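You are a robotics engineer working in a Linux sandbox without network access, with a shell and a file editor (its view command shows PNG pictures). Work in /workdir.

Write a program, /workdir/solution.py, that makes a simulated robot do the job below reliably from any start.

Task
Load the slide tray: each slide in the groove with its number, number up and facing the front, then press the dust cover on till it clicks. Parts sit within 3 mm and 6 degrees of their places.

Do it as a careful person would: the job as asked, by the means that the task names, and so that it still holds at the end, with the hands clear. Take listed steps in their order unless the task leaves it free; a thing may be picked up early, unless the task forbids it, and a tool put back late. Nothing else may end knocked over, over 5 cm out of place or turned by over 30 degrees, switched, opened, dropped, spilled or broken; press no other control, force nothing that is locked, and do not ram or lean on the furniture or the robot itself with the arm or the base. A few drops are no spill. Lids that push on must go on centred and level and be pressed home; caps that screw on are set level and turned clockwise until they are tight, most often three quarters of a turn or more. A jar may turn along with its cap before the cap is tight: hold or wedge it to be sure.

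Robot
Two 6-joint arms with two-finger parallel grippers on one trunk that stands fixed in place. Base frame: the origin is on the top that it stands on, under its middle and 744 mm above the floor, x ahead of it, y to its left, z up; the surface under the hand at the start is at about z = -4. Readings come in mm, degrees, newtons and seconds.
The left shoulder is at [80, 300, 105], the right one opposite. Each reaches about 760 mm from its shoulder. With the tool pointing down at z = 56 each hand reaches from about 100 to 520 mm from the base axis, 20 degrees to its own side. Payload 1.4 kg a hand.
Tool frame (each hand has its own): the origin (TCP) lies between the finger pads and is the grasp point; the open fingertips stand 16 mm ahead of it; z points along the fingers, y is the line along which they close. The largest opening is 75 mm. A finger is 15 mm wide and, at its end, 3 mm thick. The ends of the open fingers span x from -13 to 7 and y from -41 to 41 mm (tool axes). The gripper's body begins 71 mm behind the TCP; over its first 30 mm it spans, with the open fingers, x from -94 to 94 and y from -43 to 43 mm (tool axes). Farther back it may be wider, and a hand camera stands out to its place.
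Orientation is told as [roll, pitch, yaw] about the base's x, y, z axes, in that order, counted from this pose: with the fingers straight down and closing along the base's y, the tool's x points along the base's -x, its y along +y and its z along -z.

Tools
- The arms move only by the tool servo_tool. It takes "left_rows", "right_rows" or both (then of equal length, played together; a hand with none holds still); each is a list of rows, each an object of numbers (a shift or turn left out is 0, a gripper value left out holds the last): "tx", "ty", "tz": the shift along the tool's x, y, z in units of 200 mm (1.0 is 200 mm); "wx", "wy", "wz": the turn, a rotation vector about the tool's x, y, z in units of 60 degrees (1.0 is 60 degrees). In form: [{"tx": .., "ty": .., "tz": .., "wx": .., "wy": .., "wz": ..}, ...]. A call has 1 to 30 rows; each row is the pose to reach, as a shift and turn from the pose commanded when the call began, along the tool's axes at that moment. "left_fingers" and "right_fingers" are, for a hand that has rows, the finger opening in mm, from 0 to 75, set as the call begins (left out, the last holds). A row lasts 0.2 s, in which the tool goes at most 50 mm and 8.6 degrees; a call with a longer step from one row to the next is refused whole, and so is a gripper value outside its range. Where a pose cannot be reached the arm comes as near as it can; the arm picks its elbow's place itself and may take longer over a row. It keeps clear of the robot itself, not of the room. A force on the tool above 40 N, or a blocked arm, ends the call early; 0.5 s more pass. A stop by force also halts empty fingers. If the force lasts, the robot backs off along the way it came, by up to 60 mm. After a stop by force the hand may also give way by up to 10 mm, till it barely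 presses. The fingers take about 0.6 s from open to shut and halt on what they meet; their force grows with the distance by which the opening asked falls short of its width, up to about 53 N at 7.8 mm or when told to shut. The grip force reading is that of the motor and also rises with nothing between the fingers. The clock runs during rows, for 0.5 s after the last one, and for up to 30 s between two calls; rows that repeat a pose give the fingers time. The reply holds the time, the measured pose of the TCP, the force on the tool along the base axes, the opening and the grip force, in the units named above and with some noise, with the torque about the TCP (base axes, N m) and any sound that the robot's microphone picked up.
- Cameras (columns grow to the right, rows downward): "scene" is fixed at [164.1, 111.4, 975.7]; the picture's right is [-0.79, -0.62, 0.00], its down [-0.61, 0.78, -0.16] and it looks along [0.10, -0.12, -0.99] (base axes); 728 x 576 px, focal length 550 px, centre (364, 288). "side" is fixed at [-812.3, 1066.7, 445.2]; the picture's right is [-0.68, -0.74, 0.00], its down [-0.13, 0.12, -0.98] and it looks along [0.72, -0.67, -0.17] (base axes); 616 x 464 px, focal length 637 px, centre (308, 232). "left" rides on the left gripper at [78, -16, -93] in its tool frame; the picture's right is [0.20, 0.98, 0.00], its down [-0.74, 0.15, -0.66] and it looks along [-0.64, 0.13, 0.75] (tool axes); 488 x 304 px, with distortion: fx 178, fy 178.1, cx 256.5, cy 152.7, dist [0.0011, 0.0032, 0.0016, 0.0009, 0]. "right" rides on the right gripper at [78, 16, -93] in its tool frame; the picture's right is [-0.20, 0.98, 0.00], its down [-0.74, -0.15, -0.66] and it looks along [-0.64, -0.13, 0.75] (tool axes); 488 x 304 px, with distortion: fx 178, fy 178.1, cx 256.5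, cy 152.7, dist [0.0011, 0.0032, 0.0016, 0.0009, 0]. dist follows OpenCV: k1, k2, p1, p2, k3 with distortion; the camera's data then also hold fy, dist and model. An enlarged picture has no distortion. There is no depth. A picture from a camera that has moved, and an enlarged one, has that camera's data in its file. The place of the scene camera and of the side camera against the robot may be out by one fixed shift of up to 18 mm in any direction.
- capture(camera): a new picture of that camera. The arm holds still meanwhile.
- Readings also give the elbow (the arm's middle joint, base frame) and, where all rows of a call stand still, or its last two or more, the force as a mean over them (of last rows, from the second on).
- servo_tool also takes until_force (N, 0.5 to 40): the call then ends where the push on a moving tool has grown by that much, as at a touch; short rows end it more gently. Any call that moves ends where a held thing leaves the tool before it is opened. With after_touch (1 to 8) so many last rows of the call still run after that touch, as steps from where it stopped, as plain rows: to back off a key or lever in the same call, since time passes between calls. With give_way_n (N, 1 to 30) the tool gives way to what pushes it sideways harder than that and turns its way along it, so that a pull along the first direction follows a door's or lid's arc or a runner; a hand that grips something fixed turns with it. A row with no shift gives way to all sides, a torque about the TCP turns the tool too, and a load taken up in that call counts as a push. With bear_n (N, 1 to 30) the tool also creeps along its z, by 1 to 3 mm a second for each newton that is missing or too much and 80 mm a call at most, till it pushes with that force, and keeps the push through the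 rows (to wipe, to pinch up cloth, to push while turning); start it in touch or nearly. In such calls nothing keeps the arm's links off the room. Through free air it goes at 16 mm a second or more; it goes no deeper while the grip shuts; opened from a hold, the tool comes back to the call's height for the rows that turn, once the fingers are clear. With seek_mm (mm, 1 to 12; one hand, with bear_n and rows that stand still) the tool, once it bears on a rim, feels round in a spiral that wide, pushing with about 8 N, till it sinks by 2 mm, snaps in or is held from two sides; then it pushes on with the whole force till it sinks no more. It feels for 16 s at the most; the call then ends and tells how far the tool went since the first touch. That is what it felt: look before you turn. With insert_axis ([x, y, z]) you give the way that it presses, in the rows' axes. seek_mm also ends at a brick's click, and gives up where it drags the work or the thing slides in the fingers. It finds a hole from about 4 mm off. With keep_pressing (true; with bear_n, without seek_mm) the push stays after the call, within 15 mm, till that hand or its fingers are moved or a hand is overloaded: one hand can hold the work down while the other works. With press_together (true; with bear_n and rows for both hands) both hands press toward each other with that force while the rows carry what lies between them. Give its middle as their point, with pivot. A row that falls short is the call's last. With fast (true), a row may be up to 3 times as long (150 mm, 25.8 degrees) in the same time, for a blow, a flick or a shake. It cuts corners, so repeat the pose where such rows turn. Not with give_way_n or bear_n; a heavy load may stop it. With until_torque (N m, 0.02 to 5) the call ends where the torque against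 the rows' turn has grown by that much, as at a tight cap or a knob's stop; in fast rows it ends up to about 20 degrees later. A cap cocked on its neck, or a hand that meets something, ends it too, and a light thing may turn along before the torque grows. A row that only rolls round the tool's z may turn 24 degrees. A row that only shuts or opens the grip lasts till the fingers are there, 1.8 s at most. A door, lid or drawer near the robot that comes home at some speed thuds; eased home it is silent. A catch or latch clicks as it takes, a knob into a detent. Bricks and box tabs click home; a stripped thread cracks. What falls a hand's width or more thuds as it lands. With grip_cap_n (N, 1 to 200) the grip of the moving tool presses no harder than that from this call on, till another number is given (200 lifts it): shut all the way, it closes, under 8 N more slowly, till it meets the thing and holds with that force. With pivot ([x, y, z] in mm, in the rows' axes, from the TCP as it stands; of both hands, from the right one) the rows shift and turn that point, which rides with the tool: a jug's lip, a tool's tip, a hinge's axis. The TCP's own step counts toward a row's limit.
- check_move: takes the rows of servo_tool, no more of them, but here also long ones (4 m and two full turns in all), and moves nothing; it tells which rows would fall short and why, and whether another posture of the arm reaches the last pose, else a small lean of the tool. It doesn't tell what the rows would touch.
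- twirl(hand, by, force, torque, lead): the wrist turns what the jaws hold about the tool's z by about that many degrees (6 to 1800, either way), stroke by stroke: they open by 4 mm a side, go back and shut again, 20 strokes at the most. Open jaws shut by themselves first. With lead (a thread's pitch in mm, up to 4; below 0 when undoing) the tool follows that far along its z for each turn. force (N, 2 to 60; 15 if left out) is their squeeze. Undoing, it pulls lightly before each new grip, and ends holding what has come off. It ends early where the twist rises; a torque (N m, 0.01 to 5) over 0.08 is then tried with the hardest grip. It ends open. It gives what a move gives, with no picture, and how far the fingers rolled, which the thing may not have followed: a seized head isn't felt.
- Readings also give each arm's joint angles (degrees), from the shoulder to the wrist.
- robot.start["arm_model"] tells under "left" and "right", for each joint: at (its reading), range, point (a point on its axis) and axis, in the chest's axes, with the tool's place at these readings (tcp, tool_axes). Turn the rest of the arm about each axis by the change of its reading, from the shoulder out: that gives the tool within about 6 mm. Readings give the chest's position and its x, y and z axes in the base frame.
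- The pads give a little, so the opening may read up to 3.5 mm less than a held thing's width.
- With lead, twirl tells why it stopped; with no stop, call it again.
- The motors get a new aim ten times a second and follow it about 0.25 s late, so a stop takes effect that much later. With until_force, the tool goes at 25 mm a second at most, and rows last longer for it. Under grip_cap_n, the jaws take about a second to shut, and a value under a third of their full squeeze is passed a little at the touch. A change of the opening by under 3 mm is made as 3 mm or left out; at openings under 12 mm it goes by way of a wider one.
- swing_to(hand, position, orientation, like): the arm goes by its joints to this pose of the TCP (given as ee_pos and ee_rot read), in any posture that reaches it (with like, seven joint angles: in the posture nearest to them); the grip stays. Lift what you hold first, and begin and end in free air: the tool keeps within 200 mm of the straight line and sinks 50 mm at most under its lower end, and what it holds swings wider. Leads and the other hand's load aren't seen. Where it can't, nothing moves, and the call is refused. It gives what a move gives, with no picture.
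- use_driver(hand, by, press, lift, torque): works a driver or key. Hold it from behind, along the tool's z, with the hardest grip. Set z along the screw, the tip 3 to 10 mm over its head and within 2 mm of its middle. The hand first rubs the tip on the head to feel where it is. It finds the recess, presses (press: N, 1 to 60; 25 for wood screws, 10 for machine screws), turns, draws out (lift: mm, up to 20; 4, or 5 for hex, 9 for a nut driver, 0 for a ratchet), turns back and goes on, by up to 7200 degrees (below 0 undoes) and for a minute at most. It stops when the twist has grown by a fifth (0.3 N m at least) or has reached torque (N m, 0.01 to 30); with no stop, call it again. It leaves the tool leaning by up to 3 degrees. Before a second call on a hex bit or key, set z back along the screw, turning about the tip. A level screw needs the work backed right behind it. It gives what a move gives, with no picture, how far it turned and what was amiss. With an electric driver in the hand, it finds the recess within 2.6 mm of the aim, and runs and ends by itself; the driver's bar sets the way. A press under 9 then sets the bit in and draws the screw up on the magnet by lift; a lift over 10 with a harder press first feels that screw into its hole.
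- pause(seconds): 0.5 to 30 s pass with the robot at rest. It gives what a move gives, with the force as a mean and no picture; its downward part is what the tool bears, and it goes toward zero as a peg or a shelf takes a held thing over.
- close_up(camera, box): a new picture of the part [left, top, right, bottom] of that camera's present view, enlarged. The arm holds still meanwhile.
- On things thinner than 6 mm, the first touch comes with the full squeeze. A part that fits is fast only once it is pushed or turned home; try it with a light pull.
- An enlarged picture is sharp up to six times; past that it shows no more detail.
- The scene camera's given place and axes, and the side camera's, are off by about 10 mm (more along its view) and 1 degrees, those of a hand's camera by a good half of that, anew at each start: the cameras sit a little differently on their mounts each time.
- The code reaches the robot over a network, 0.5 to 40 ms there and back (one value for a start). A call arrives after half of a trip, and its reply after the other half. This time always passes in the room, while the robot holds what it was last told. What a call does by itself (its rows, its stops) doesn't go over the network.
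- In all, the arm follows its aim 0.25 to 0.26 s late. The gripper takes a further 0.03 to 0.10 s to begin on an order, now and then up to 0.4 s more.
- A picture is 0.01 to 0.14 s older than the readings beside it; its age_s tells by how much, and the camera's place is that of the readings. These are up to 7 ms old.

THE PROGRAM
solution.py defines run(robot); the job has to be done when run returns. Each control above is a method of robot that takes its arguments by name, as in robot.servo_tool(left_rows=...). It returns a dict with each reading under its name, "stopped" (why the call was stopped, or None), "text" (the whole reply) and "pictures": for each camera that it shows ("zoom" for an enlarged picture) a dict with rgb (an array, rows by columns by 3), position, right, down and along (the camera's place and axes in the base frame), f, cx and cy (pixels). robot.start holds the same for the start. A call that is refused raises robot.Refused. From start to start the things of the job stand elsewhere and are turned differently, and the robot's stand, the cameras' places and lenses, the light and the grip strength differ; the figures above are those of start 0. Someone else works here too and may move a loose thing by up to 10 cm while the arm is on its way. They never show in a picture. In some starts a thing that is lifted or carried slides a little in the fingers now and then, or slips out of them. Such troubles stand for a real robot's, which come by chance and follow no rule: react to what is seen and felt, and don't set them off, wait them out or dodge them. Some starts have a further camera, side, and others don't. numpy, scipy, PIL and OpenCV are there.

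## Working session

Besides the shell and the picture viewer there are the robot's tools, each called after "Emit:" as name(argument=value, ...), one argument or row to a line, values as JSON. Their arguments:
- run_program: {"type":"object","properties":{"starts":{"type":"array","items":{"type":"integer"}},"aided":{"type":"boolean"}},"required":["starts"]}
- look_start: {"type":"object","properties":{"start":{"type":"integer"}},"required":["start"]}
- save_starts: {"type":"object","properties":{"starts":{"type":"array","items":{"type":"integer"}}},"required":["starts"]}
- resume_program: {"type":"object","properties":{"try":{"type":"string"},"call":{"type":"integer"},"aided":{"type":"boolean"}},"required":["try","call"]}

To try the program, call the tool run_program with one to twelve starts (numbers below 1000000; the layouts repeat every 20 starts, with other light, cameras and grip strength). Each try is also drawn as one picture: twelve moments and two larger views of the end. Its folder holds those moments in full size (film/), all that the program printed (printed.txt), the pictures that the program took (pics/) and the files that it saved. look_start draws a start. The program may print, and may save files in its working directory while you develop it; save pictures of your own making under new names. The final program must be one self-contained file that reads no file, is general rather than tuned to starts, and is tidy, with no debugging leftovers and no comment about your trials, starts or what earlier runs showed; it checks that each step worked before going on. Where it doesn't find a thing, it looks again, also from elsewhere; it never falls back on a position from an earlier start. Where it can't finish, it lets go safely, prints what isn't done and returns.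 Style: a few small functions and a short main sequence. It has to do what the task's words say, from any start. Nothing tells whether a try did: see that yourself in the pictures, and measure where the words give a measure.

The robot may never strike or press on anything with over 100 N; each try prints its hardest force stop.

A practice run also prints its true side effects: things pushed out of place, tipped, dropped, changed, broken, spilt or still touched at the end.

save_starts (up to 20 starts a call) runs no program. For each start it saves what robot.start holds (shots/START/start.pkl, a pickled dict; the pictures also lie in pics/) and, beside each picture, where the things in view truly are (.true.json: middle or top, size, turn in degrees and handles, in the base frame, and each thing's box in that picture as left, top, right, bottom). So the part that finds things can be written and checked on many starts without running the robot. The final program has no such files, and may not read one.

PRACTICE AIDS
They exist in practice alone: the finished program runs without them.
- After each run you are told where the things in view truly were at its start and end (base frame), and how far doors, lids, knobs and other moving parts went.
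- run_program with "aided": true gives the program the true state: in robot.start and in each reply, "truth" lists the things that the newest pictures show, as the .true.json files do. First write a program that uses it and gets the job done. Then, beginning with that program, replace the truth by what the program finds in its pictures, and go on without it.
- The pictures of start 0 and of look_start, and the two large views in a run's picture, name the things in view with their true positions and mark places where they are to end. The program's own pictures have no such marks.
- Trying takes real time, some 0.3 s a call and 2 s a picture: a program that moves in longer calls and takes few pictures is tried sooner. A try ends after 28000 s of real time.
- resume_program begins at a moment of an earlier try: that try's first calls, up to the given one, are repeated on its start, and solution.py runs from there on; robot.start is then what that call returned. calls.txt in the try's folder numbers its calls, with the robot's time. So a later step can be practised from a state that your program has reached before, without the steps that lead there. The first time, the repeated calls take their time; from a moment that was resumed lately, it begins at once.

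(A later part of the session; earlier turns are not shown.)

```bash
cd /workdir; ls -R runs/002_start2 | head -40; cat runs/002_start2/calls.txt; cat > mont.py <<'E'
import sys,cv2,numpy as np
def mont(files,out,cols=2,scale=1.0):
    ims=[cv2.imread(f) if isinstance(f,str) else f for f in files]
    h=max(i.shape[0] for i in ims); w=max(i.shape[1] for i in ims)
    ims=[cv2.copyMakeBorder(i,0,h-i.shape[0],0,w-i.shape[1],0) for i in ims]
    while len(ims)%cols: ims.append(np.zeros_like(ims[0]))
    m=np.vstack([np.hstack(ims[i:i+cols]) for i in range(0,len(ims),cols)])
    if scale!=1: m=cv2.resize(m,None,fx=scale,fy=scale,interpolation=cv2.INTER_AREA if scale<1 else cv2.INTER_CUBIC)
    cv2.imwrite(out,m)
if __name__=='__main__':
    mont(sys.argv[4:],sys.argv[1],int(sys.argv[2]),float(sys.argv[3]))
E
python3 mont.py v/a.png 2 1 runs/002_start2/pics/*zoom*.png
```

```text
runs/002_start2:
calls.txt
film
film.png
pics
printed.txt
solution.py

runs/002_start2/film:
00_0s.png
01_0s.png
02_0s.png
03_0s.png
04_0s.png
05_0s.png
06_0s.png
07_0s.png
08_0s.png
09_0s.png
10_0s.png
11_0s.png

runs/002_start2/pics:
000_left.json
000_left.png
000_right.json
000_right.png
000_scene.json
000_scene.png
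000_side.json
000_side.png
001_zoom.json
001_zoom.png
002_zoom.json
002_zoom.png
003_zoom.json
003_zoom.png
004_zoom.json
004_zoom.png
1 0.0 s close_up
2 0.1 s close_up
3 0.1 s close_up
4 0.1 s close_up
```

View /workdir/v/a.png

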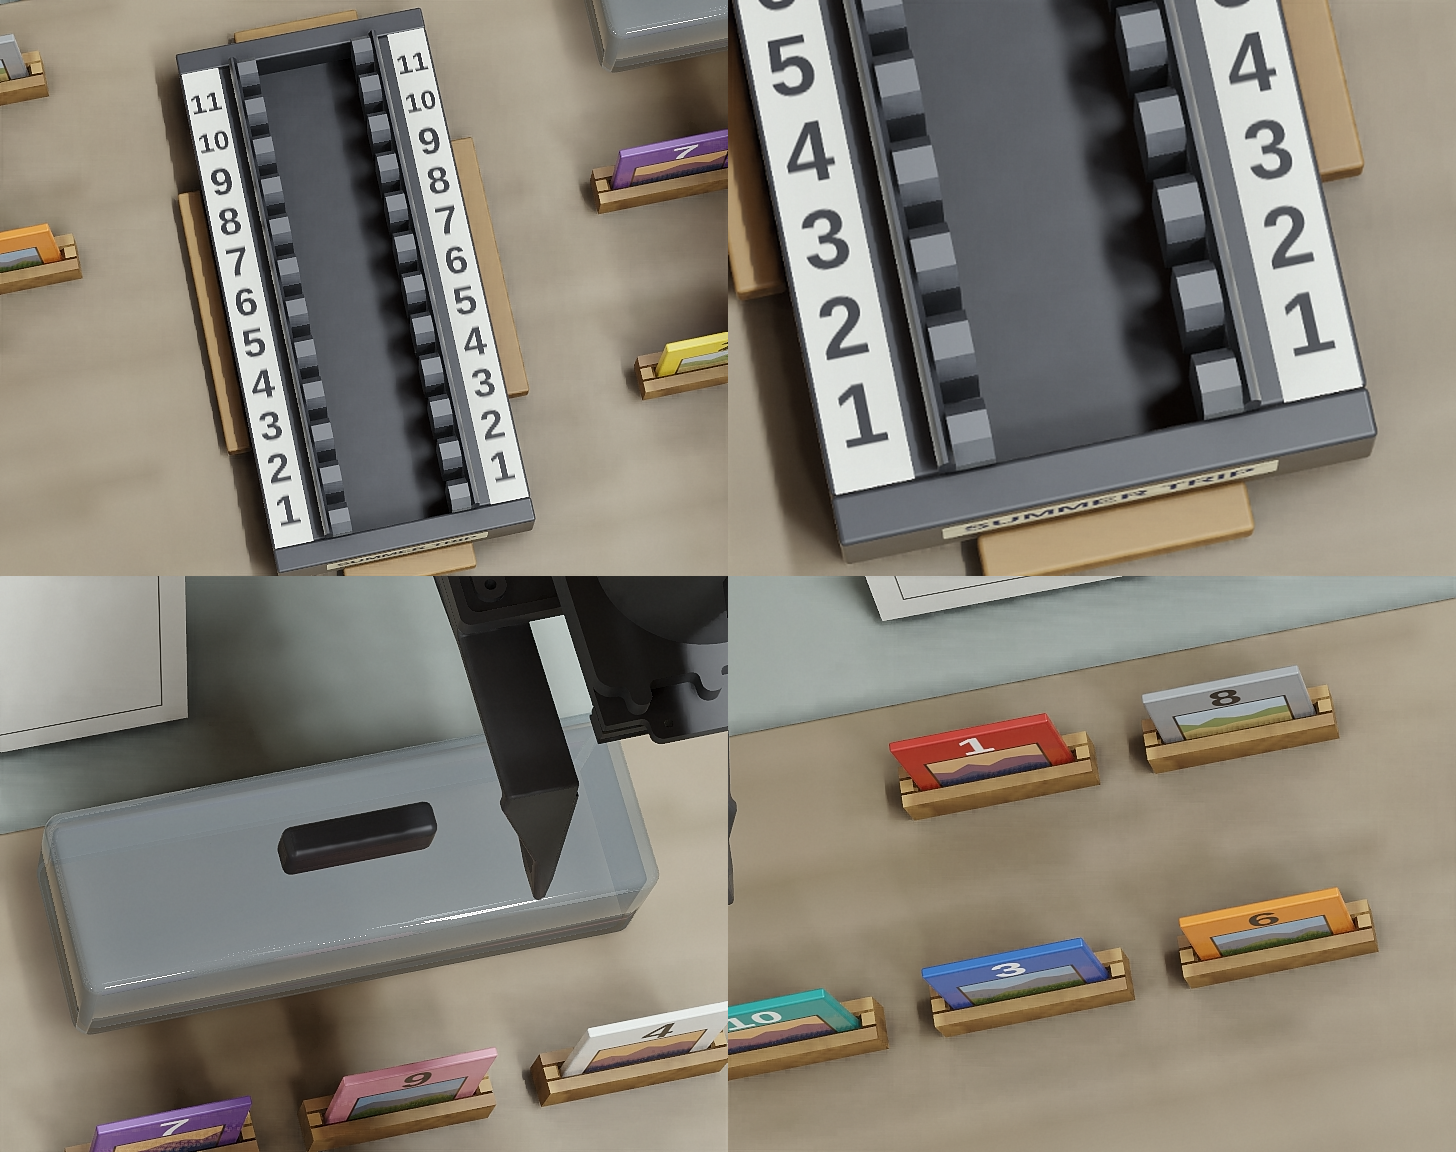

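```bash
cd /workdir; cat > solution.py <<'E'
import numpy as np
def proj(p,X):
    d=np.array(X,float)-p['position']; z=d@p['along']
    return np.array([p['cx']+p['f']*(d@p['right'])/z,p['cy']+p['f']*(d@p['down'])/z])
def run(robot):
    s=robot.start
    def cu(cam,X,w,h):
        u,v=proj(s['pictures'][cam],X)
        r=robot.close_up(camera=cam,box=[max(0,int(u-w)),max(0,int(v-h)),int(u+w),int(v+h)])
        print({k:(v if k!='rgb' else v.shape) for k,v in r['pictures']['zoom'].items()}, list(r['pictures']), r.get('time'))
        return r
    cu('scene',[613,18,124],170,130)
    cu('scene',[560,18,50],110,70)
    r=cu('side',[342,-16,15],50,38)
    print(r['text'])
    r=robot.close_up(camera='left',box=[100,20,300,150])
    print({k:(v if k!='rgb' else v.shape) for k,v in r['pictures']['zoom'].items()})
    r=robot.servo_tool(left_rows=[{'tx':.1*i,'ty':-.1*i} for i in range(1,7)],left_fingers=20)
    print(r['text'][:1500], list(r), list(r['pictures']))
    r=robot.capture(camera='left')
    print(r['text'][:500], list(r), list(r['pictures']))
    r=robot.close_up(camera='left',box=[0,0,488,304])
    print({k:(v if k!='rgb' else v.shape) for k,v in r['pictures']['zoom'].items()})
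    r=robot.pause(seconds=0.5)
    print(r['text'][:1000], list(r), list(r['pictures']))
    r=robot.check_move(left_rows=[{'tx':-3}])
    print(r)
E
```

```text
(no output)
```

Emit:
run_program(
  starts=[2],
)

```text
start 2: the program ran to its end; ended at 3 s after 9 calls; force stops 0; side effects: none; picture: runs/003_start2/film.png
truly, at the start (base frame, mm): red slide middle [450.0, 195.0, 25.0], turned -90.0 degrees; yellow slide middle [287.0, -146.0, 25.0], turned -90.0 degrees; blue slide middle [375.0, 195.0, 25.0], turned -90.0 degrees; white slide middle [363.0, -306.0, 25.0], turned -90.0 degrees; green slide middle [288.0, -306.0, 25.0], turned -90.0 degrees; orange slide middle [376.0, 115.0, 25.0], turned -90.0 degrees; purple slide middle [362.0, -146.0, 25.0], turned -90.0 degrees; grey slide middle [451.0, 115.0, 25.0], turned -90.0 degrees; pink slide middle [363.0, -226.0, 25.0], turned -90.0 degrees; teal slide middle [375.0, 275.0, 25.0], turned -90.0 degrees; brown slide middle [288.0, -226.0, 25.0], turned -90.0 degrees; dust cover middle [443.0, -225.0, 28.0], turned 0.0 degrees; slide tray middle [342.0, -16.0, 15.0], turned -90.0 degrees; slide tray board middle [342.0, -16.0, 3.0], turned -90.0 degrees; slide tray leaflet middle [613.0, 18.0, 124.0], turned -90.0 degrees
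truly, at the end (base frame, mm): red slide middle [450.0, 195.0, 25.0], turned -90.0 degrees; yellow slide middle [287.0, -146.0, 25.0], turned -90.0 degrees; blue slide middle [375.0, 195.0, 25.0], turned -90.0 degrees; white slide middle [363.0, -306.0, 25.0], turned -90.0 degrees; green slide middle [288.0, -306.0, 25.0], turned -90.0 degrees; orange slide middle [376.0, 115.0, 25.0], turned -90.0 degrees; purple slide middle [362.0, -146.0, 25.0], turned -90.0 degrees; grey slide middle [451.0, 115.0, 25.0], turned -90.0 degrees; pink slide middle [363.0, -226.0, 25.0], turned -90.0 degrees; teal slide middle [375.0, 275.0, 25.0], turned -90.0 degrees; brown slide middle [288.0, -226.0, 25.0], turned -90.0 degrees; dust cover middle [443.0, -225.0, 28.0], turned 0.0 degrees; slide tray middle [342.0, -16.0, 15.0], turned -90.0 degrees; slide tray board middle [342.0, -16.0, 3.0], turned -90.0 degrees; slide tray leaflet middle [613.0, 18.0, 124.0], turned -90.0 degrees
_joint angles: [0.4, 25.9, 0.0, 73.8, 81.8, 89.7, 0.5]
right_elbow: [195.0, -298.8, 343.2]
left joints allow a turn about the tool's z of: [150.0, -90.0]
chest position: [0.1, -0.1, 104.8]
chest axes: [[1.0, 0.0, 0.0], [0.0, 1.0, 0.0], [0.0, 0.0, 1.0]] ['stopped', 'text', 'time', 'left_ee_pos', 'left_ee_rot', 'left_wrist_force', 'left_torque', 'left_finger_gap', 'left_finger_force', 'left_joint angles', 'left_elbow', 'right_ee_pos', 'right_ee_rot', 'right_wrist_force', 'right_torque', 'right_finger_gap', 'right_finger_force', 'right_joint angles', 'right_elbow', "left joints allow a turn about the tool's z of", 'chest position', 'chest axes', 'pictures'] []
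taken ['stopped', 'text', 'taken', 'pictures'] ['left']
{'position': array([201.5, 161.9, 218.3]), 'right': array([-0.1993,  0.98  , -0.001 ]), 'down': array([0.7498, 0.1532, 0.6438]), 'along': array([ 0.6309,  0.1276, -0.7653]), 'f': 180.3, 'cx': 256.7, 'cy': 155.4, 'age_s': 0.086, 'rgb': (308, 488, 3)}
time: 2.9
left_ee_pos: [276.7, 177.2, 123.6]
left_ee_rot: [-0.2, 1.0, -0.2]
left_wrist_force: [1.2, -1.2, 0.1]
left_mean force: [0.87, -0.43, 0.49]
left_torque: [0.01, 0.01, -0.01]
left_finger_gap: 19.5
left_finger_force: 0.1
left_joint angles: [24.9, 4.2, 0.0, 100.7, 75.9, 89.4, 24.7]
left_elbow: [96.1, 282.9, 368.1]
right_ee_pos: [396.7, -296.5, 121.4]
right_ee_rot: [0.3, 1.5, -0.1]
right_wrist_force: [0.0, 0.2, 0.7]
right_mean force: [-0.23, 0.11, 0.09]
right_torque: [0.0, -0.05, 0.03]
right_finger_gap: 75.0
right_finger_force: 0.0
right_joint angles: [0.4, 25.9, 0.0, 73.8, 81.8, 89.7, 0.5]
right_elbow: [195.0, -298.8, 343.2]
chest position: [0.1, -0.1, 104.8]
chest axes: [[1.0, 0.0, 0.0], [0.0, 1.0, 0.0], [0.0, 0.0, 1.0]] ['stopped', 'text', 'time', 'left_ee_pos', 'left_ee_rot', 'left_wrist_force', 'left_mean force', 'left_torque', 'left_finger_gap', 'left_finger_force', 'left_joint angles', 'left_elbow', 'right_ee_pos', 'right_ee_rot', 'right_wrist_force', 'right_mean force', 'right_torque', 'right_finger_gap', 'right_finger_force', 'right_joint angles', 'right_elbow', 'chest position', 'chest axes', 'pictures'] []
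{'stopped': None, 'text': 'left hand would fall short: row 1 (row 1: joint 4 at its end (1 is at the shoulder); short by 450.0 mm and 0.0 degrees; no clear posture reaches the last pose from here)', 'left hand would fall short': 'row 1 (row 1: joint 4 at its end (1 is at the shoulder); short by 450.0 mm and 0.0 degrees; no clear posture reaches the last pose from here)', 'pictures': {}}
```

```bash
cd /workdir; ls runs/003_start2/pics; head -c 1800 runs/003_start2/printed.txt; python3 mont.py v/a.png 3 1 runs/003_start2/pics/00[1-9]*.png
```

```text
000_left.json
000_left.png
000_right.json
000_right.png
000_scene.json
000_scene.png
000_side.json
000_side.png
001_zoom.json
001_zoom.png
002_zoom.json
002_zoom.png
003_zoom.json
003_zoom.png
004_zoom.json
004_zoom.png
006_left.json
006_left.png
007_zoom.json
007_zoom.png
{'position': array([ 79.3,  20.6, 954.5]), 'right': array([-0.203 , -0.9792,  0.    ]), 'down': array([-0.9429,  0.1955, -0.2696]), 'along': array([ 0.264 , -0.0547, -0.963 ]), 'f': 1458.4, 'cx': 528.9, 'cy': 616.7, 'age_s': 0.097, 'rgb': (576, 728, 3)} ['zoom'] None
{'position': array([ 79.3,  20.6, 954.5]), 'right': array([-0.203 , -0.9792,  0.    ]), 'down': array([-0.9429,  0.1955, -0.2696]), 'along': array([ 0.264 , -0.0547, -0.963 ]), 'f': 2253.8, 'cx': 579.1, 'cy': 764.5, 'age_s': 0.094, 'rgb': (576, 728, 3)} ['zoom'] None
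{'position': array([933.7, 264.6, 585.2]), 'right': array([-0.4345,  0.9007,  0.    ]), 'down': array([ 0.4974,  0.24  , -0.8337]), 'along': array([-0.7509, -0.3623, -0.5522]), 'f': 3891.6, 'cx': 289.7, 'cy': -280.8, 'age_s': 0.103, 'rgb': (464, 616, 3)} ['zoom'] None
6.11 times; it has an f, cx and cy of its own
{'position': array([321.6, 280.9, 217.3]), 'right': array([-0.2019,  0.9794, -0.0022]), 'down': array([0.7467, 0.1554, 0.6468]), 'along': array([ 0.6338,  0.1289, -0.7627]), 'f': 421.2, 'cx': 377.6, 'cy': 314.5, 'age_s': 0.102, 'rgb': (308, 488, 3)}
time: 1.9
left_ee_pos: [277.0, 177.3, 123.6]
left_ee_rot: [-0.2, 0.9, -0.1]
left_wrist_force: [1.2, 0.1, -0.6]
left_torque: [0.0, 0.03, -0.04]
left_finger_gap: 19.5
left_finger_force: 0.2
left_joint angles: [24.9, 4.2, 0.0, 100.7, 75.8, 89.5, 24.8]
left_elbow: [96.1, 282.9, 368.1]
right_ee_pos: [396.7, -296.5, 121.4]
right_ee_rot: [0.3, 1.5, -0.1]
right_wrist_force: [-1.0, -0.2, -0.1]
right_torque: [0.01, 0.03, 0.0]
right_finger_gap: 75.0
right_finger_force: 0.0
right_joint angles: [0.4, 25.9, 0.0, 73.8, 81.8, 89.7, 0.5]
right_elbow: [195.0, -298.8, 343.2]
left joints allow a turn about the tool's z of: [150.0, -90.0]
chest position: [0.1, -0.1, 104.8]
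chest axes: [[1.0, 0.0, 0.0], [0.0, 1.
```

View /workdir/v/a.png

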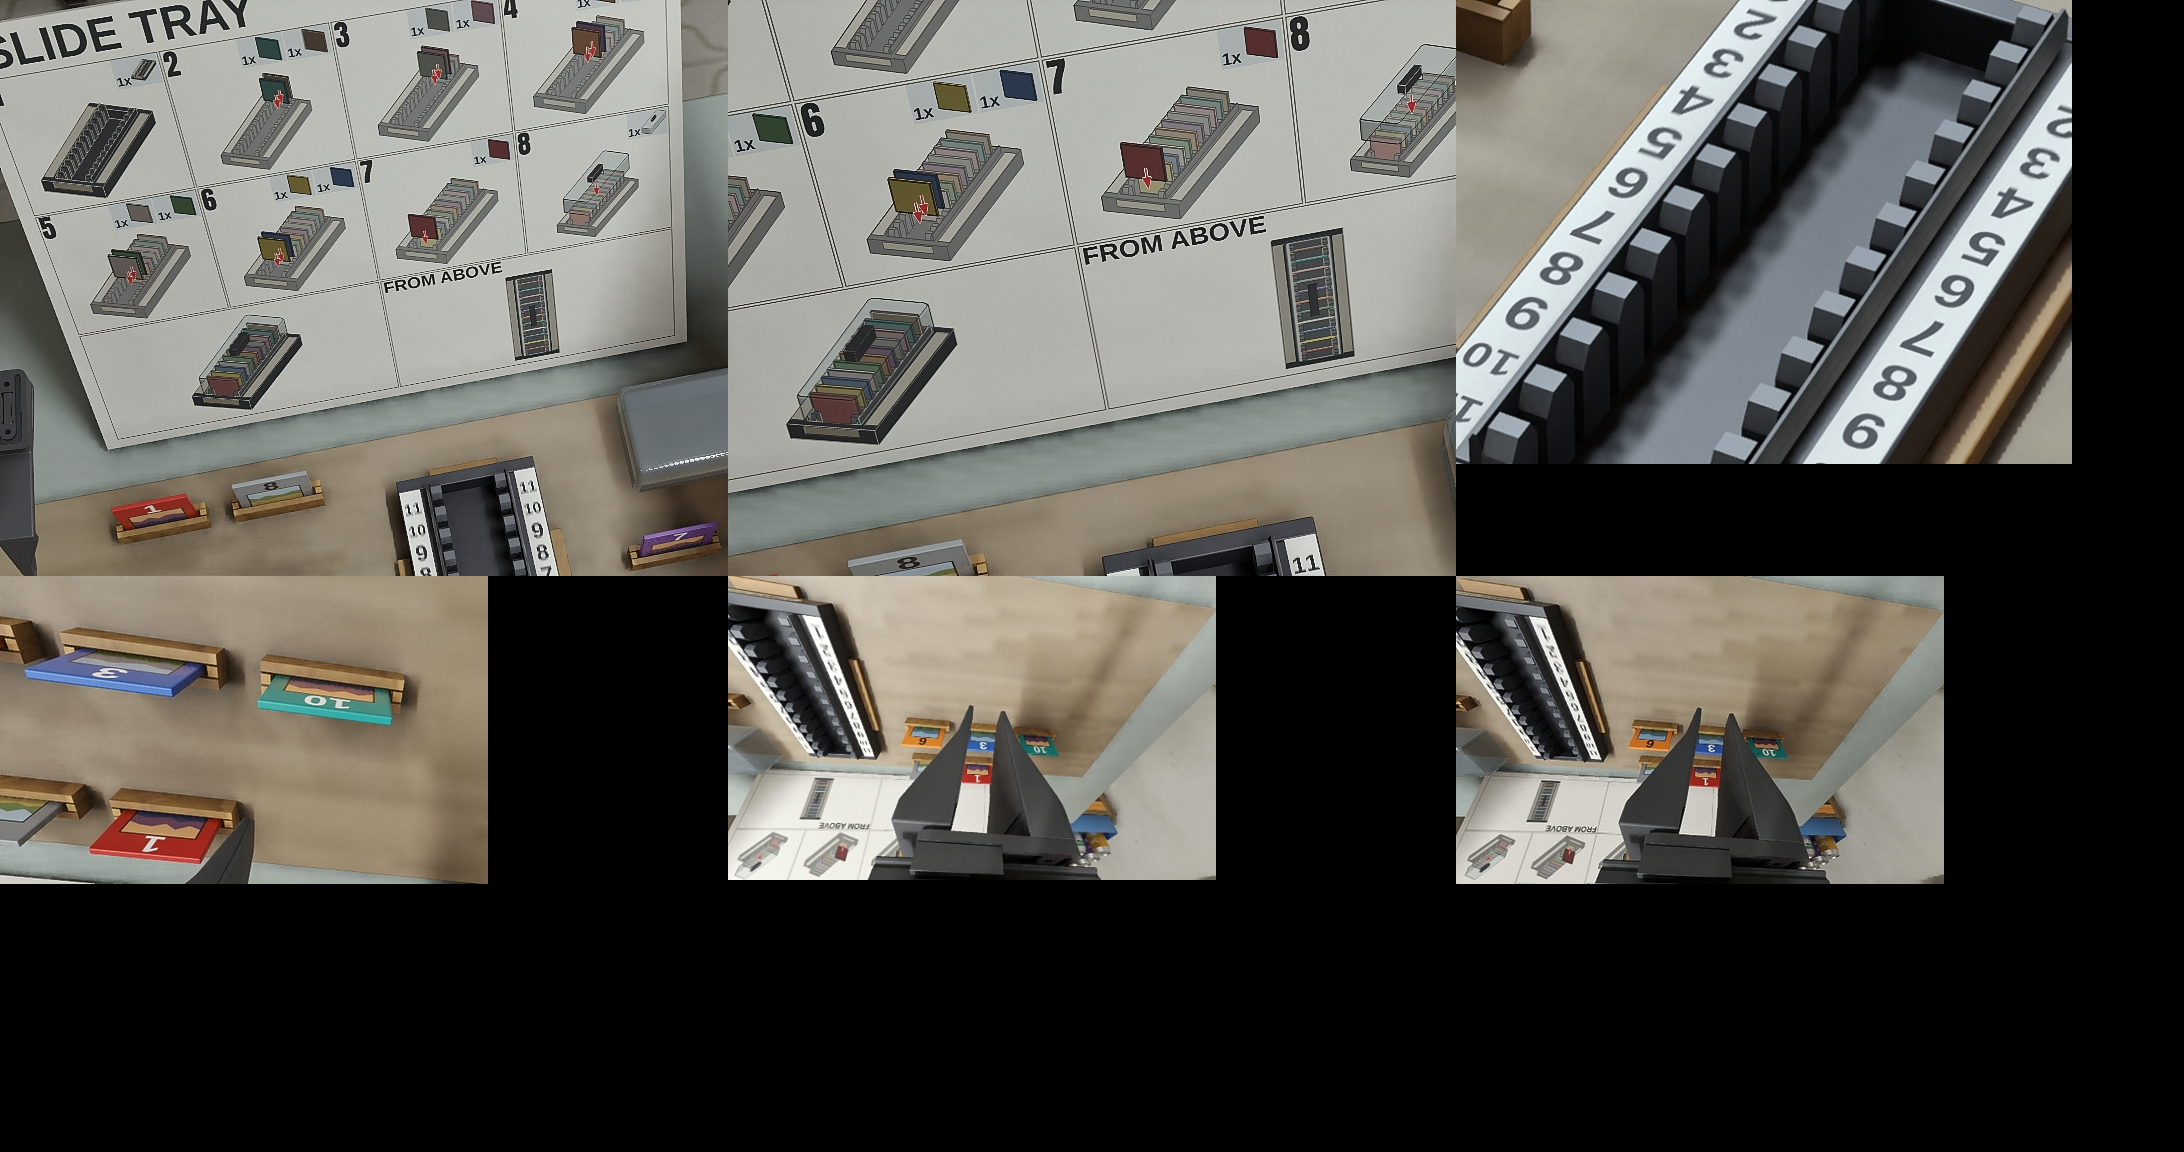

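View /workdir/runs/003_start2/film.png

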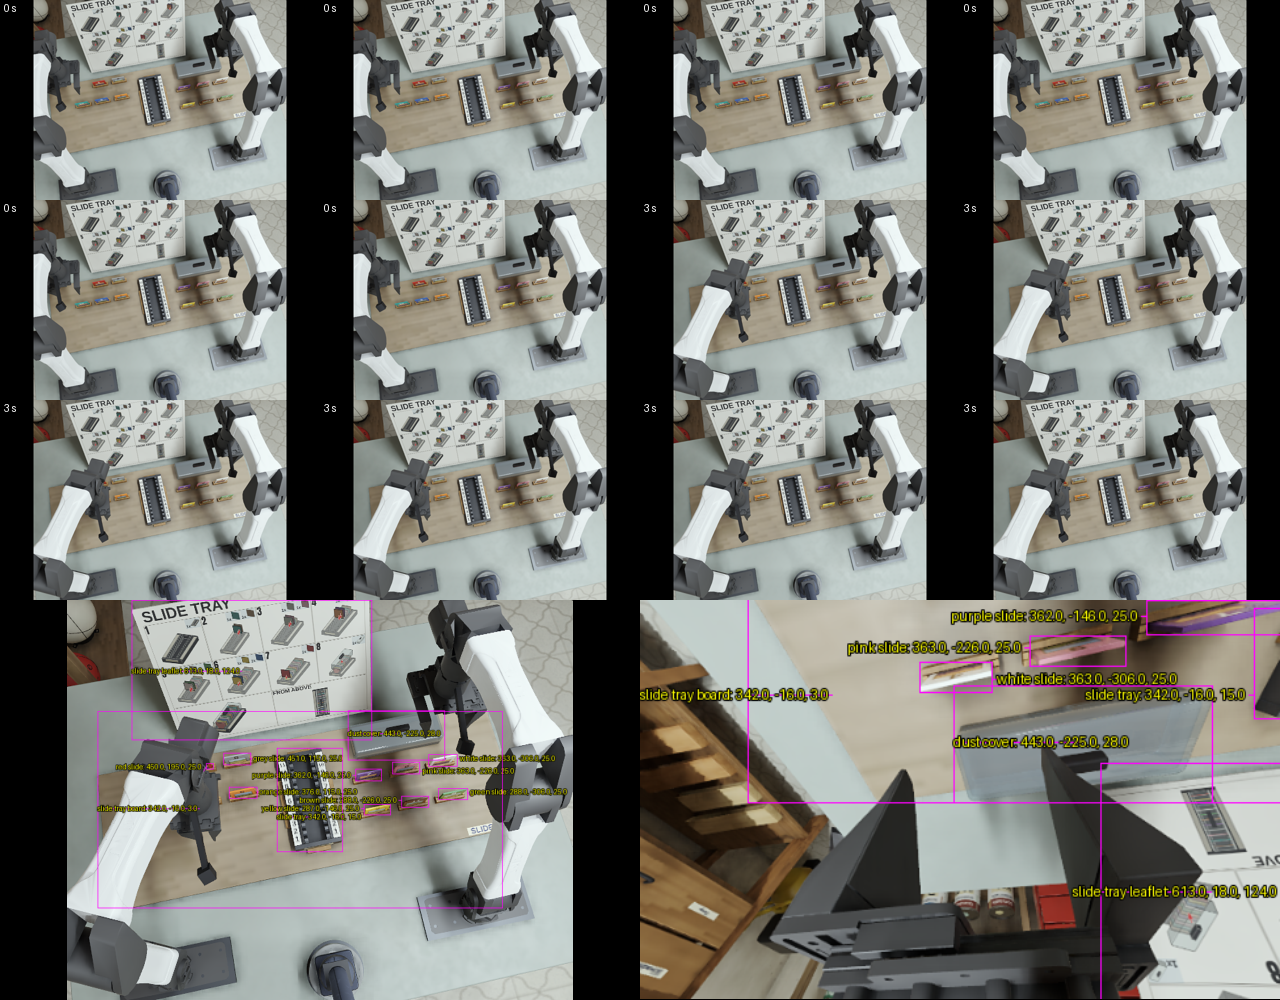

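```bash
cd /workdir; cat > lib0.py <<'E'
import numpy as np, cv2, pickle
from scipy.spatial.transform import Rotation as Rot
DOWN=np.diag([-1.,1,-1])
def pose(p=(0,0,0),rpy=(0,0,0)):
    T=np.eye(4); T[:3,:3]=Rot.from_euler('xyz',rpy,degrees=True).as_matrix(); T[:3,3]=p; return T
D4=np.diag([-1.,1,-1,1])
inv=np.linalg.inv
def campose(p):
    T=np.eye(4); T[:3,:3]=Rot.from_matrix(np.c_[p['right'],p['down'],p['along']]).as_matrix(); T[:3,3]=p['position']; return T
def proj(p,X):
    d=np.array(X,float)-p['position']; z=d@p['along']
    return np.stack([p['cx']+p['f']*(d@p['right'])/z,p['cy']+p['f']*(d@p['down'])/z],-1)
LOG=[]
class Arm:
    def __init__(s,robot,side):
        s.robot,s.side,s.r=robot,side,robot.start
    @property
    def T(s): return pose(s.r[s.side+'_ee_pos'],s.r[s.side+'_ee_rot'])@D4
    def rel(s,d,step=30,fingers=None,hold=0,**kw):
        t=d[:3,3]; w=Rot.from_matrix(d[:3,:3]).as_rotvec(degrees=True)
        n=int(min(30-hold,max(1,np.ceil(np.linalg.norm(t)/step),np.ceil(np.linalg.norm(w)/7))))
        rows=[dict(zip(('tx','ty','tz','wx','wy','wz'),map(float,np.r_[t/200,w/60]*min(i,n)/n))) for i in range(1,n+1+hold)]
        a={s.side+'_rows':rows}
        if fingers is not None: a[s.side+'_fingers']=fingers
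        s.r=s.robot.servo_tool(**a,**kw)
        return s.r
    def go(s,T,**kw): return s.rel(inv(s.T)@T,**kw)
    def shift(s,v,**kw): return s.go(pose(v)@s.T,**kw)
    def show(s,tag=''):
        r=s.r;h=s.side
        extra={k:v for k,v in r.items() if not k.startswith(('left','right','chest')) and k not in('text','pictures','truth','time','stopped','arm_model')}
        print(tag,r['time'],r[h+'_ee_pos'],r[h+'_ee_rot'],'F',r[h+'_wrist_force'],'gap',r[h+'_finger_gap'],r[h+'_finger_force'],r['stopped'],extra or '')
    def pic(s,tag,box=None,cam=None):
        cam=cam or s.side
        r=s.robot.close_up(camera=cam,box=[int(b) for b in box]) if box is not None else s.robot.capture(camera=cam)
        p=list(r['pictures'].values())[0]
        LOG.append(dict(tag=tag,side=s.side,cam=cam,p=p,T=s.T,q=s.r[s.side+'_joint angles'],gap=s.r[s.side+'_finger_gap'],truth=r.get('truth')))
        return p
    def look(s,tag,cam,X,zoom=6):
        p=s.robot.start['pictures'][cam]; H,W=p['rgb'].shape[:2]; u,v=proj(p,X); w,h=W/zoom/2,H/zoom/2
        u=np.clip(u,w,W-w); v=np.clip(v,h,H-h)
        return s.pic(tag,[u-w,v-h,u+w,v+h],cam)
def save(): pickle.dump(LOG,open('log.pkl','wb'))
def things(r):
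    t=r['truth']; t=t['things'] if isinstance(t,dict) else t
    return {x['name']:x for x in t}
def trayT(r):
    t=things(r)['slide tray']; return pose([*t['centre'][:2],t['foot_top_z'][0]],[0,0,t['yaw']+90])
E
cat lib0.py > solution.py; cat >> solution.py <<'E'
def run(robot):
    L,R=Arm(robot,'left'),Arm(robot,'right')
    B=trayT(robot.start)
    at=lambda x,y,z,r=0,p=0,w=0: B@pose([x,y,z],[r,p,w])@D4
    P=lambda *x:(B@np.r_[x,1])[:3]
    L.look('tray','scene',P(0,0,15),3.4)
    L.look('tray','side',P(0,0,15),3.4)
    L.look('trayfar','side',P(80,0,15))
    L.look('traynear','side',P(-80,0,15))
    L.look('cover','side',P(100,-210,30),4)
    for A,sg in ((L,1),(R,-1)):
        home=A.T
        A.go(at(-90,200*sg,130)); A.show()
        for g in (75,50,20):
            A.rel(np.eye(4),fingers=g,hold=2); A.show()
            A.pic(f'fing{g}',[160,90,360,216])
        A.rel(np.eye(4),fingers=75)
        for i,a in enumerate([(20,0,170),(0,0,110),(-50,0,90),(60,0,90),(20,80*sg,130),(20,160*sg,130),(20,0,130,0,0,-40*sg),(0,0,130,0,0,-90*sg),(0,0,130,0,-20,0),(0,0,130,20*sg,0,0)]):
            A.go(at(*a)); A.show(str(a)); print('   err',np.round(A.T[:3,3]-at(*a)[:3,3],1),A.r[A.side+'_joint angles'])
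            A.pic(f'tray{i}',[0,0,488,304] if abs(a[1])>50 else [100,0,400,190])
        A.go(home)
    R.go(at(100,-210,150)); R.pic('cover',[100,0,400,190])
    R.go(at(100,-210,150,0,0,90)); R.show(); print(R.r['right_joint angles']); R.pic('cover',[100,0,400,190])
    R.go(at(100,-210,100,0,0,90)); R.show(); R.pic('cover',[100,0,400,190])
    R.go(at(100,-210,150,0,0,0)); R.show()
    R.go(at(100,-210,150,0,0,-90)); R.show(); print(R.r['right_joint angles']); R.pic('cover',[100,0,400,190])
    L.go(at(35,130,90)); L.show(); L.pic('slide',[190,50,310,126])
    L.look('hand','side',P(35,130,70),4)
    save()
E
```

```text
(no output)
```

Emit:
run_program(
  starts=[2],
  aided=true,
)

```text
start 2: the program ran to its end; ended at 55 s after 75 calls; force stops 0; side effects: none; picture: runs/004_start2/film.png
truly, at the start (base frame, mm): red slide middle [450.0, 195.0, 25.0], turned -90.0 degrees; yellow slide middle [287.0, -146.0, 25.0], turned -90.0 degrees; blue slide middle [375.0, 195.0, 25.0], turned -90.0 degrees; white slide middle [363.0, -306.0, 25.0], turned -90.0 degrees; green slide middle [288.0, -306.0, 25.0], turned -90.0 degrees; orange slide middle [376.0, 115.0, 25.0], turned -90.0 degrees; purple slide middle [362.0, -146.0, 25.0], turned -90.0 degrees; grey slide middle [451.0, 115.0, 25.0], turned -90.0 degrees; pink slide middle [363.0, -226.0, 25.0], turned -90.0 degrees; teal slide middle [375.0, 275.0, 25.0], turned -90.0 degrees; brown slide middle [288.0, -226.0, 25.0], turned -90.0 degrees; dust cover middle [443.0, -225.0, 28.0], turned 0.0 degrees; slide tray middle [342.0, -16.0, 15.0], turned -90.0 degrees; slide tray board middle [342.0, -16.0, 3.0], turned -90.0 degrees; slide tray leaflet middle [613.0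, 18.0, 124.0], turned -90.0 degrees
truly, at the end (base frame, mm): red slide middle [450.0, 195.0, 25.0], turned -90.0 degrees; yellow slide middle [287.0, -146.0, 25.0], turned -90.0 degrees; blue slide middle [375.0, 195.0, 25.0], turned -90.0 degrees; white slide middle [363.0, -306.0, 25.0], turned -90.0 degrees; green slide middle [288.0, -306.0, 25.0], turned -90.0 degrees; orange slide middle [376.0, 115.0, 25.0], turned -90.0 degrees; purple slide middle [362.0, -146.0, 25.0], turned -90.0 degrees; grey slide middle [451.0, 115.0, 25.0], turned -90.0 degrees; pink slide middle [363.0, -226.0, 25.0], turned -90.0 degrees; teal slide middle [375.0, 275.0, 25.0], turned -90.0 degrees; brown slide middle [288.0, -226.0, 25.0], turned -90.0 degrees; dust cover middle [443.0, -225.0, 28.0], turned 0.0 degrees; slide tray middle [342.0, -16.0, 15.0], turned -90.0 degrees; slide tray board middle [342.0, -16.0, 3.0], turned -90.0 degrees; slide tray leaflet middle [613.0, 18.0, 124.0], turned -90.0 degrees
, 130.1] [0.4, 0.4, 0.2] F [1.6, 0.0, 1.4] gap 75.0 0.1 None 
 24.9 [252.6, -217.1, 130.3] [0.5, 0.4, 0.3] F [0.9, 0.0, 0.8] gap 75.0 0.1 None 
 26.2 [252.4, -216.7, 130.1] [0.1, 0.3, -0.1] F [-0.3, -0.6, -0.1] gap 49.9 0.1 None 
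 27.6 [252.2, -217.0, 130.4] [0.2, 0.1, -0.1] F [1.0, -0.4, -0.2] gap 20.1 0.1 None 
(20, 0, 170) 30.6 [325.1, -79.7, 155.6] [0.4, -0.4, 0.0] F [1.8, 0.3, 1.1] gap 74.7 0.0 None 
   err [-36.9 -63.7 -14.4] [35.4, 24.7, 0.0, 67.4, 87.4, 89.9, 35.4]
(0, 0, 110) 31.7 [342.1, -18.0, 110.5] [-0.1, 0.4, 0.1] F [-2.9, -2.7, -2.1] gap 74.7 0.0 None 
   err [ 0.1 -2.   0.5] [40.8, 38.2, 0.0, 56.8, 85.3, 89.8, 40.7]
(-50, 0, 90) 32.6 [292.2, -15.2, 88.6] [0.0, 0.3, 0.2] F [3.4, 3.3, -0.1] gap 74.7 0.0 None 
   err [ 0.2  0.8 -1.4] [45.8, 28.5, 0.0, 77.2, 74.5, 89.8, 45.6]
(60, 0, 90) 34.0 [387.5, -13.2, 90.4] [0.4, -1.1, -0.3] F [-3.1, -1.4, 0.0] gap 74.7 0.0 None 
   err [-14.5   2.8   0.4] [37.8, 48.4, 0.0, 43.8, 86.7, 90.4, 38.0]
(20, -80, 130) 35.3 [361.9, -97.9, 130.4] [-0.7, 0.4, -0.1] F [3.7, 2.1, 1.8] gap 74.7 0.1 None 
   err [-0.1 -1.9  0.4] [30.5, 30.6, 0.0, 64.5, 85.6, 90.4, 30.6]
(20, -160, 130) 36.4 [364.0, -177.9, 130.8] [-0.1, 0.3, 0.2] F [2.5, 1.2, 1.7] gap 74.7 0.0 None 
   err [ 2.  -1.9  0.8] [19.4, 21.9, 0.0, 77.1, 81.3, 90.0, 19.2]
(20, 0, 130, 0, 0, 40) 38.0 [361.5, -60.3, 129.0] [0.4, -1.2, 28.6] F [-2.4, -0.7, -0.5] gap 74.7 0.1 None 
   err [ -0.5 -44.3  -1. ] [37.4, 36.5, 0.0, 55.1, 87.2, 89.8, 8.7]
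(0, 0, 130, 0, 0, 90) 39.1 [354.5, -49.5, 126.7] [0.0, -0.8, 45.6] F [-3.9, -3.7, -2.1] gap 74.7 0.1 None 
   err [ 12.5 -33.5  -3.3] [40.9, 37.4, 0.0, 54.2, 87.5, 89.9, -4.7]
(0, 0, 130, 0, -20, 0) 41.3 [341.6, -15.7, 128.7] [-0.1, -19.7, 0.6] F [0.7, 0.3, 1.7] gap 74.7 0.1 None 
   err [-0.4  0.3 -1.3] [46.8, 22.6, 0.0, 75.9, 67.7, 104.2, 44.6]
(0, 0, 130, -20, 0, 0) 42.4 [340.6, -17.0, 131.2] [-8.5, -11.6, 1.3] F [-1.8, -1.8, -1.0] gap 74.7 0.0 None 
   err [-1.4 -1.   1.2] [46.7, 35.7, 0.0, 55.3, 86.9, 104.2, 46.0]
 47.0 [422.8, -253.9, 136.7] [0.4, 0.0, 13.2] F [-1.6, -0.7, -1.5] gap 74.7 0.1 None 
[7.7, 32.6, 0.0, 59.9, 87.6, 89.6, -5.5]
 49.8 [441.5, -224.7, 97.3] [0.6, 0.0, 90.1] F [2.4, 0.5, 0.2] gap 74.7 0.1 None 
 51.9 [439.9, -223.5, 129.3] [-0.3, -0.7, 39.4] F [-0.7, -0.6, -0.9] gap 74.7 0.1 None 
 53.0 [438.0, -224.4, 129.3] [-0.2, -1.0, 25.7] F [-1.5, 0.2, 0.0] gap 74.7 0.0 None 
[12.8, 36.6, 0.0, 55.0, 87.4, 90.0, -12.9]
 55.0 [376.4, 118.6, 92.1] [0.0, 0.4, -0.4] F [-3.1, 1.7, -0.6] gap 74.7 0.0 None
```

```bash
cd /workdir; ls runs/004_start2; cat > sh.py <<'E'
import sys,pickle,cv2,numpy as np
from mont import mont
L=pickle.load(open(sys.argv[1]+'/log.pkl','rb'))
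if len(sys.argv)==2: print([(i,l['tag'],l['cam']) for i,l in enumerate(L)])
else:
    ims=[]
    for i in sys.argv[4:]:
        im=np.ascontiguousarray(L[int(i)]['p']['rgb'][...,::-1]); cv2.putText(im,i,(2,14),0,.5,(0,255,255)); ims.append(im)
    mont(ims,'v/a.png',int(sys.argv[2]),float(sys.argv[3]))
E
python3 sh.py runs/004_start2; python3 sh.py runs/004_start2 3 1 0 1 2 3 4 36
```

```text
calls.txt
film
film.png
log.pkl
pics
printed.txt
solution.py
[(0, 'tray', 'scene'), (1, 'tray', 'side'), (2, 'trayfar', 'side'), (3, 'traynear', 'side'), (4, 'cover', 'side'), (5, 'fing75', 'left'), (6, 'fing50', 'left'), (7, 'fing20', 'left'), (8, 'tray0', 'left'), (9, 'tray1', 'left'), (10, 'tray2', 'left'), (11, 'tray3', 'left'), (12, 'tray4', 'left'), (13, 'tray5', 'left'), (14, 'tray6', 'left'), (15, 'tray7', 'left'), (16, 'tray8', 'left'), (17, 'tray9', 'left'), (18, 'fing75', 'right'), (19, 'fing50', 'right'), (20, 'fing20', 'right'), (21, 'tray0', 'right'), (22, 'tray1', 'right'), (23, 'tray2', 'right'), (24, 'tray3', 'right'), (25, 'tray4', 'right'), (26, 'tray5', 'right'), (27, 'tray6', 'right'), (28, 'tray7', 'right'), (29, 'tray8', 'right'), (30, 'tray9', 'right'), (31, 'cover', 'right'), (32, 'cover', 'right'), (33, 'cover', 'right'), (34, 'cover', 'right'), (35, 'slide', 'left'), (36, 'hand', 'side')]
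```

View /workdir/v/a.png

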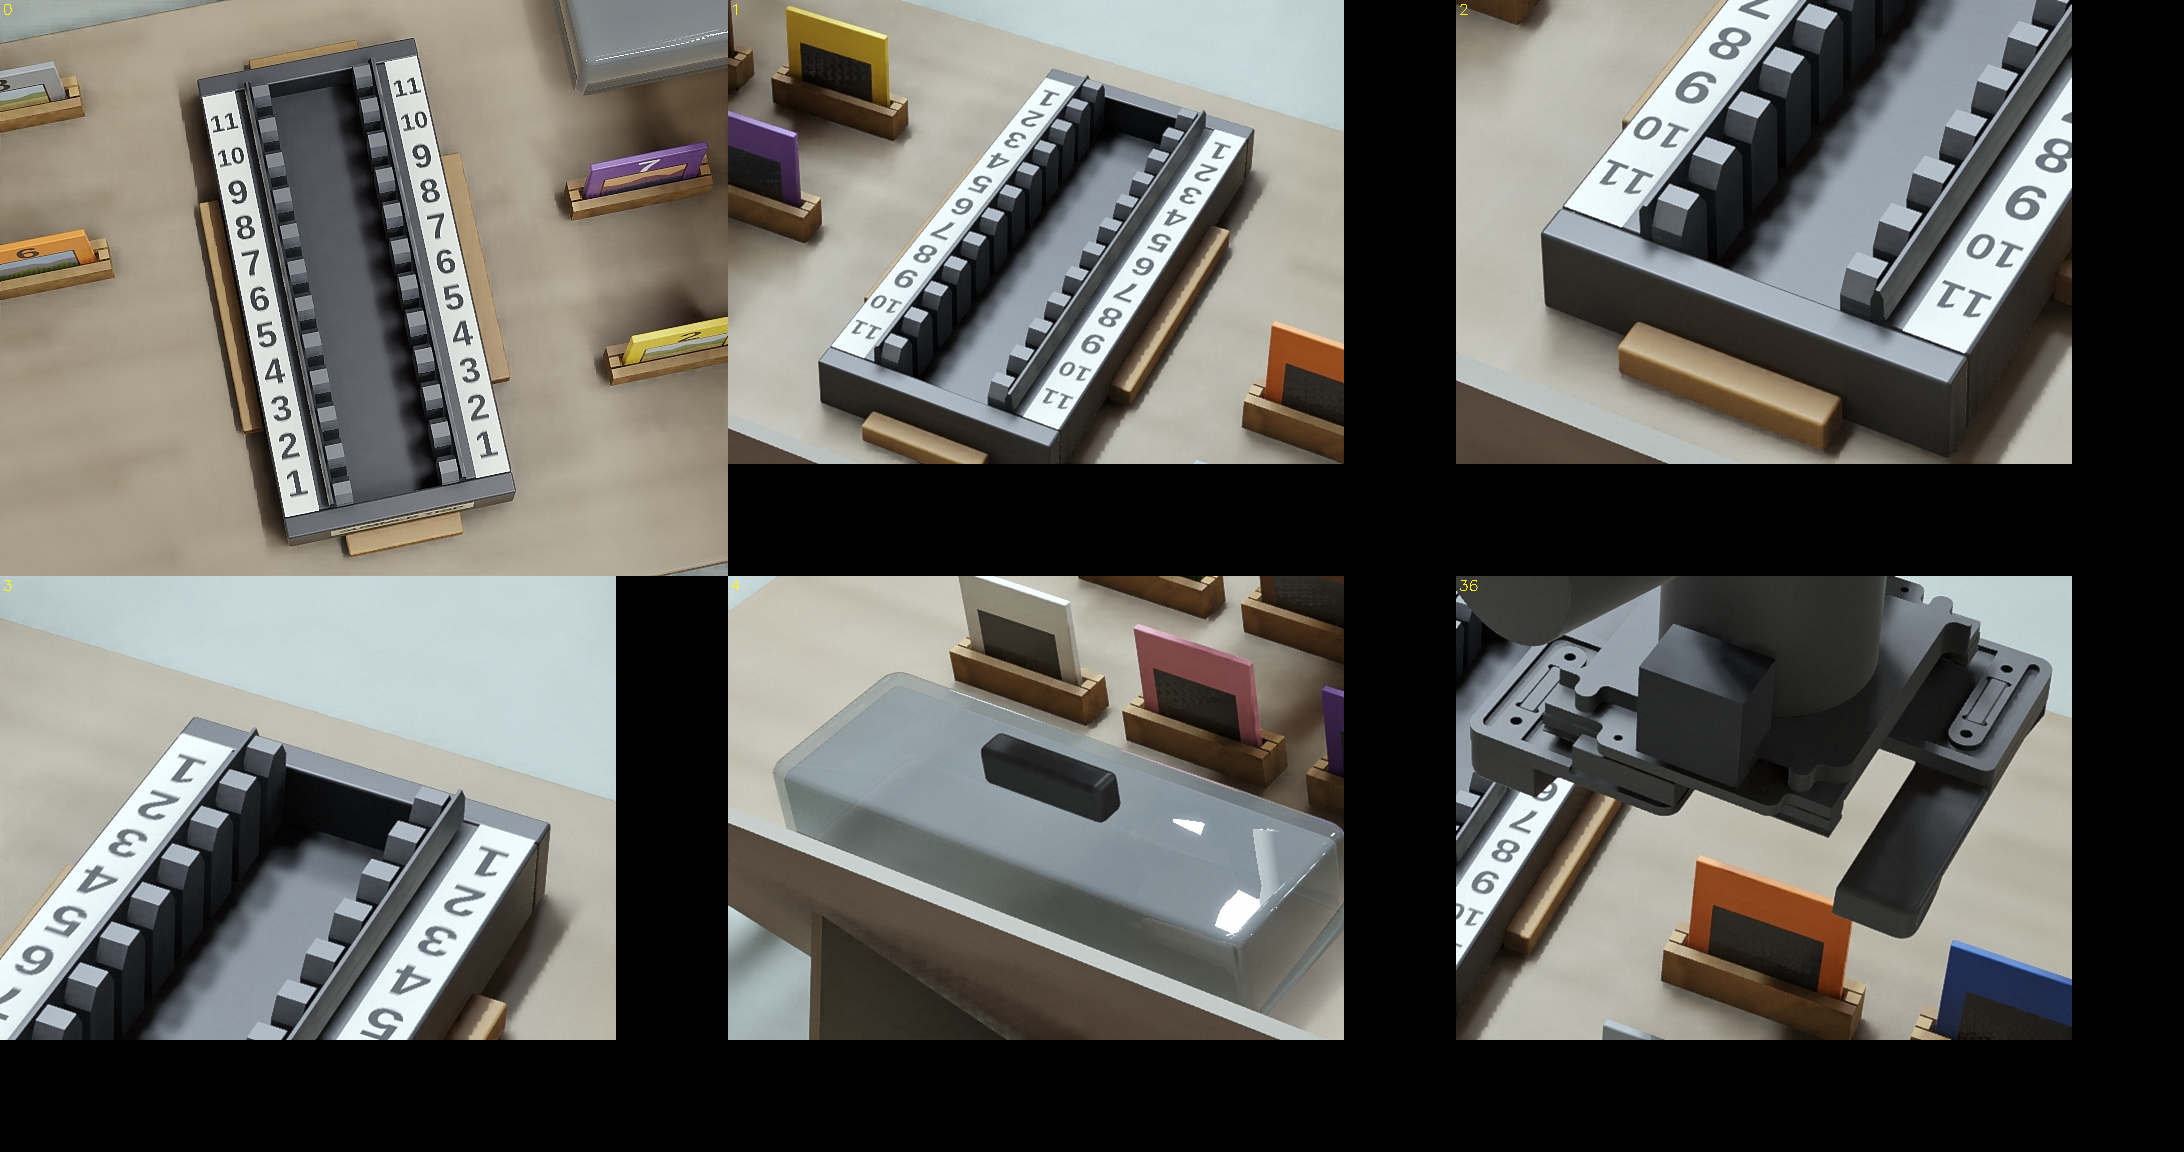

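```bash
cd /workdir; python3 sh.py runs/004_start2 4 1 5 6 7 9 18 19 20 22 10 11 16 29 31 32 35 12
```

```text
(no output)
```

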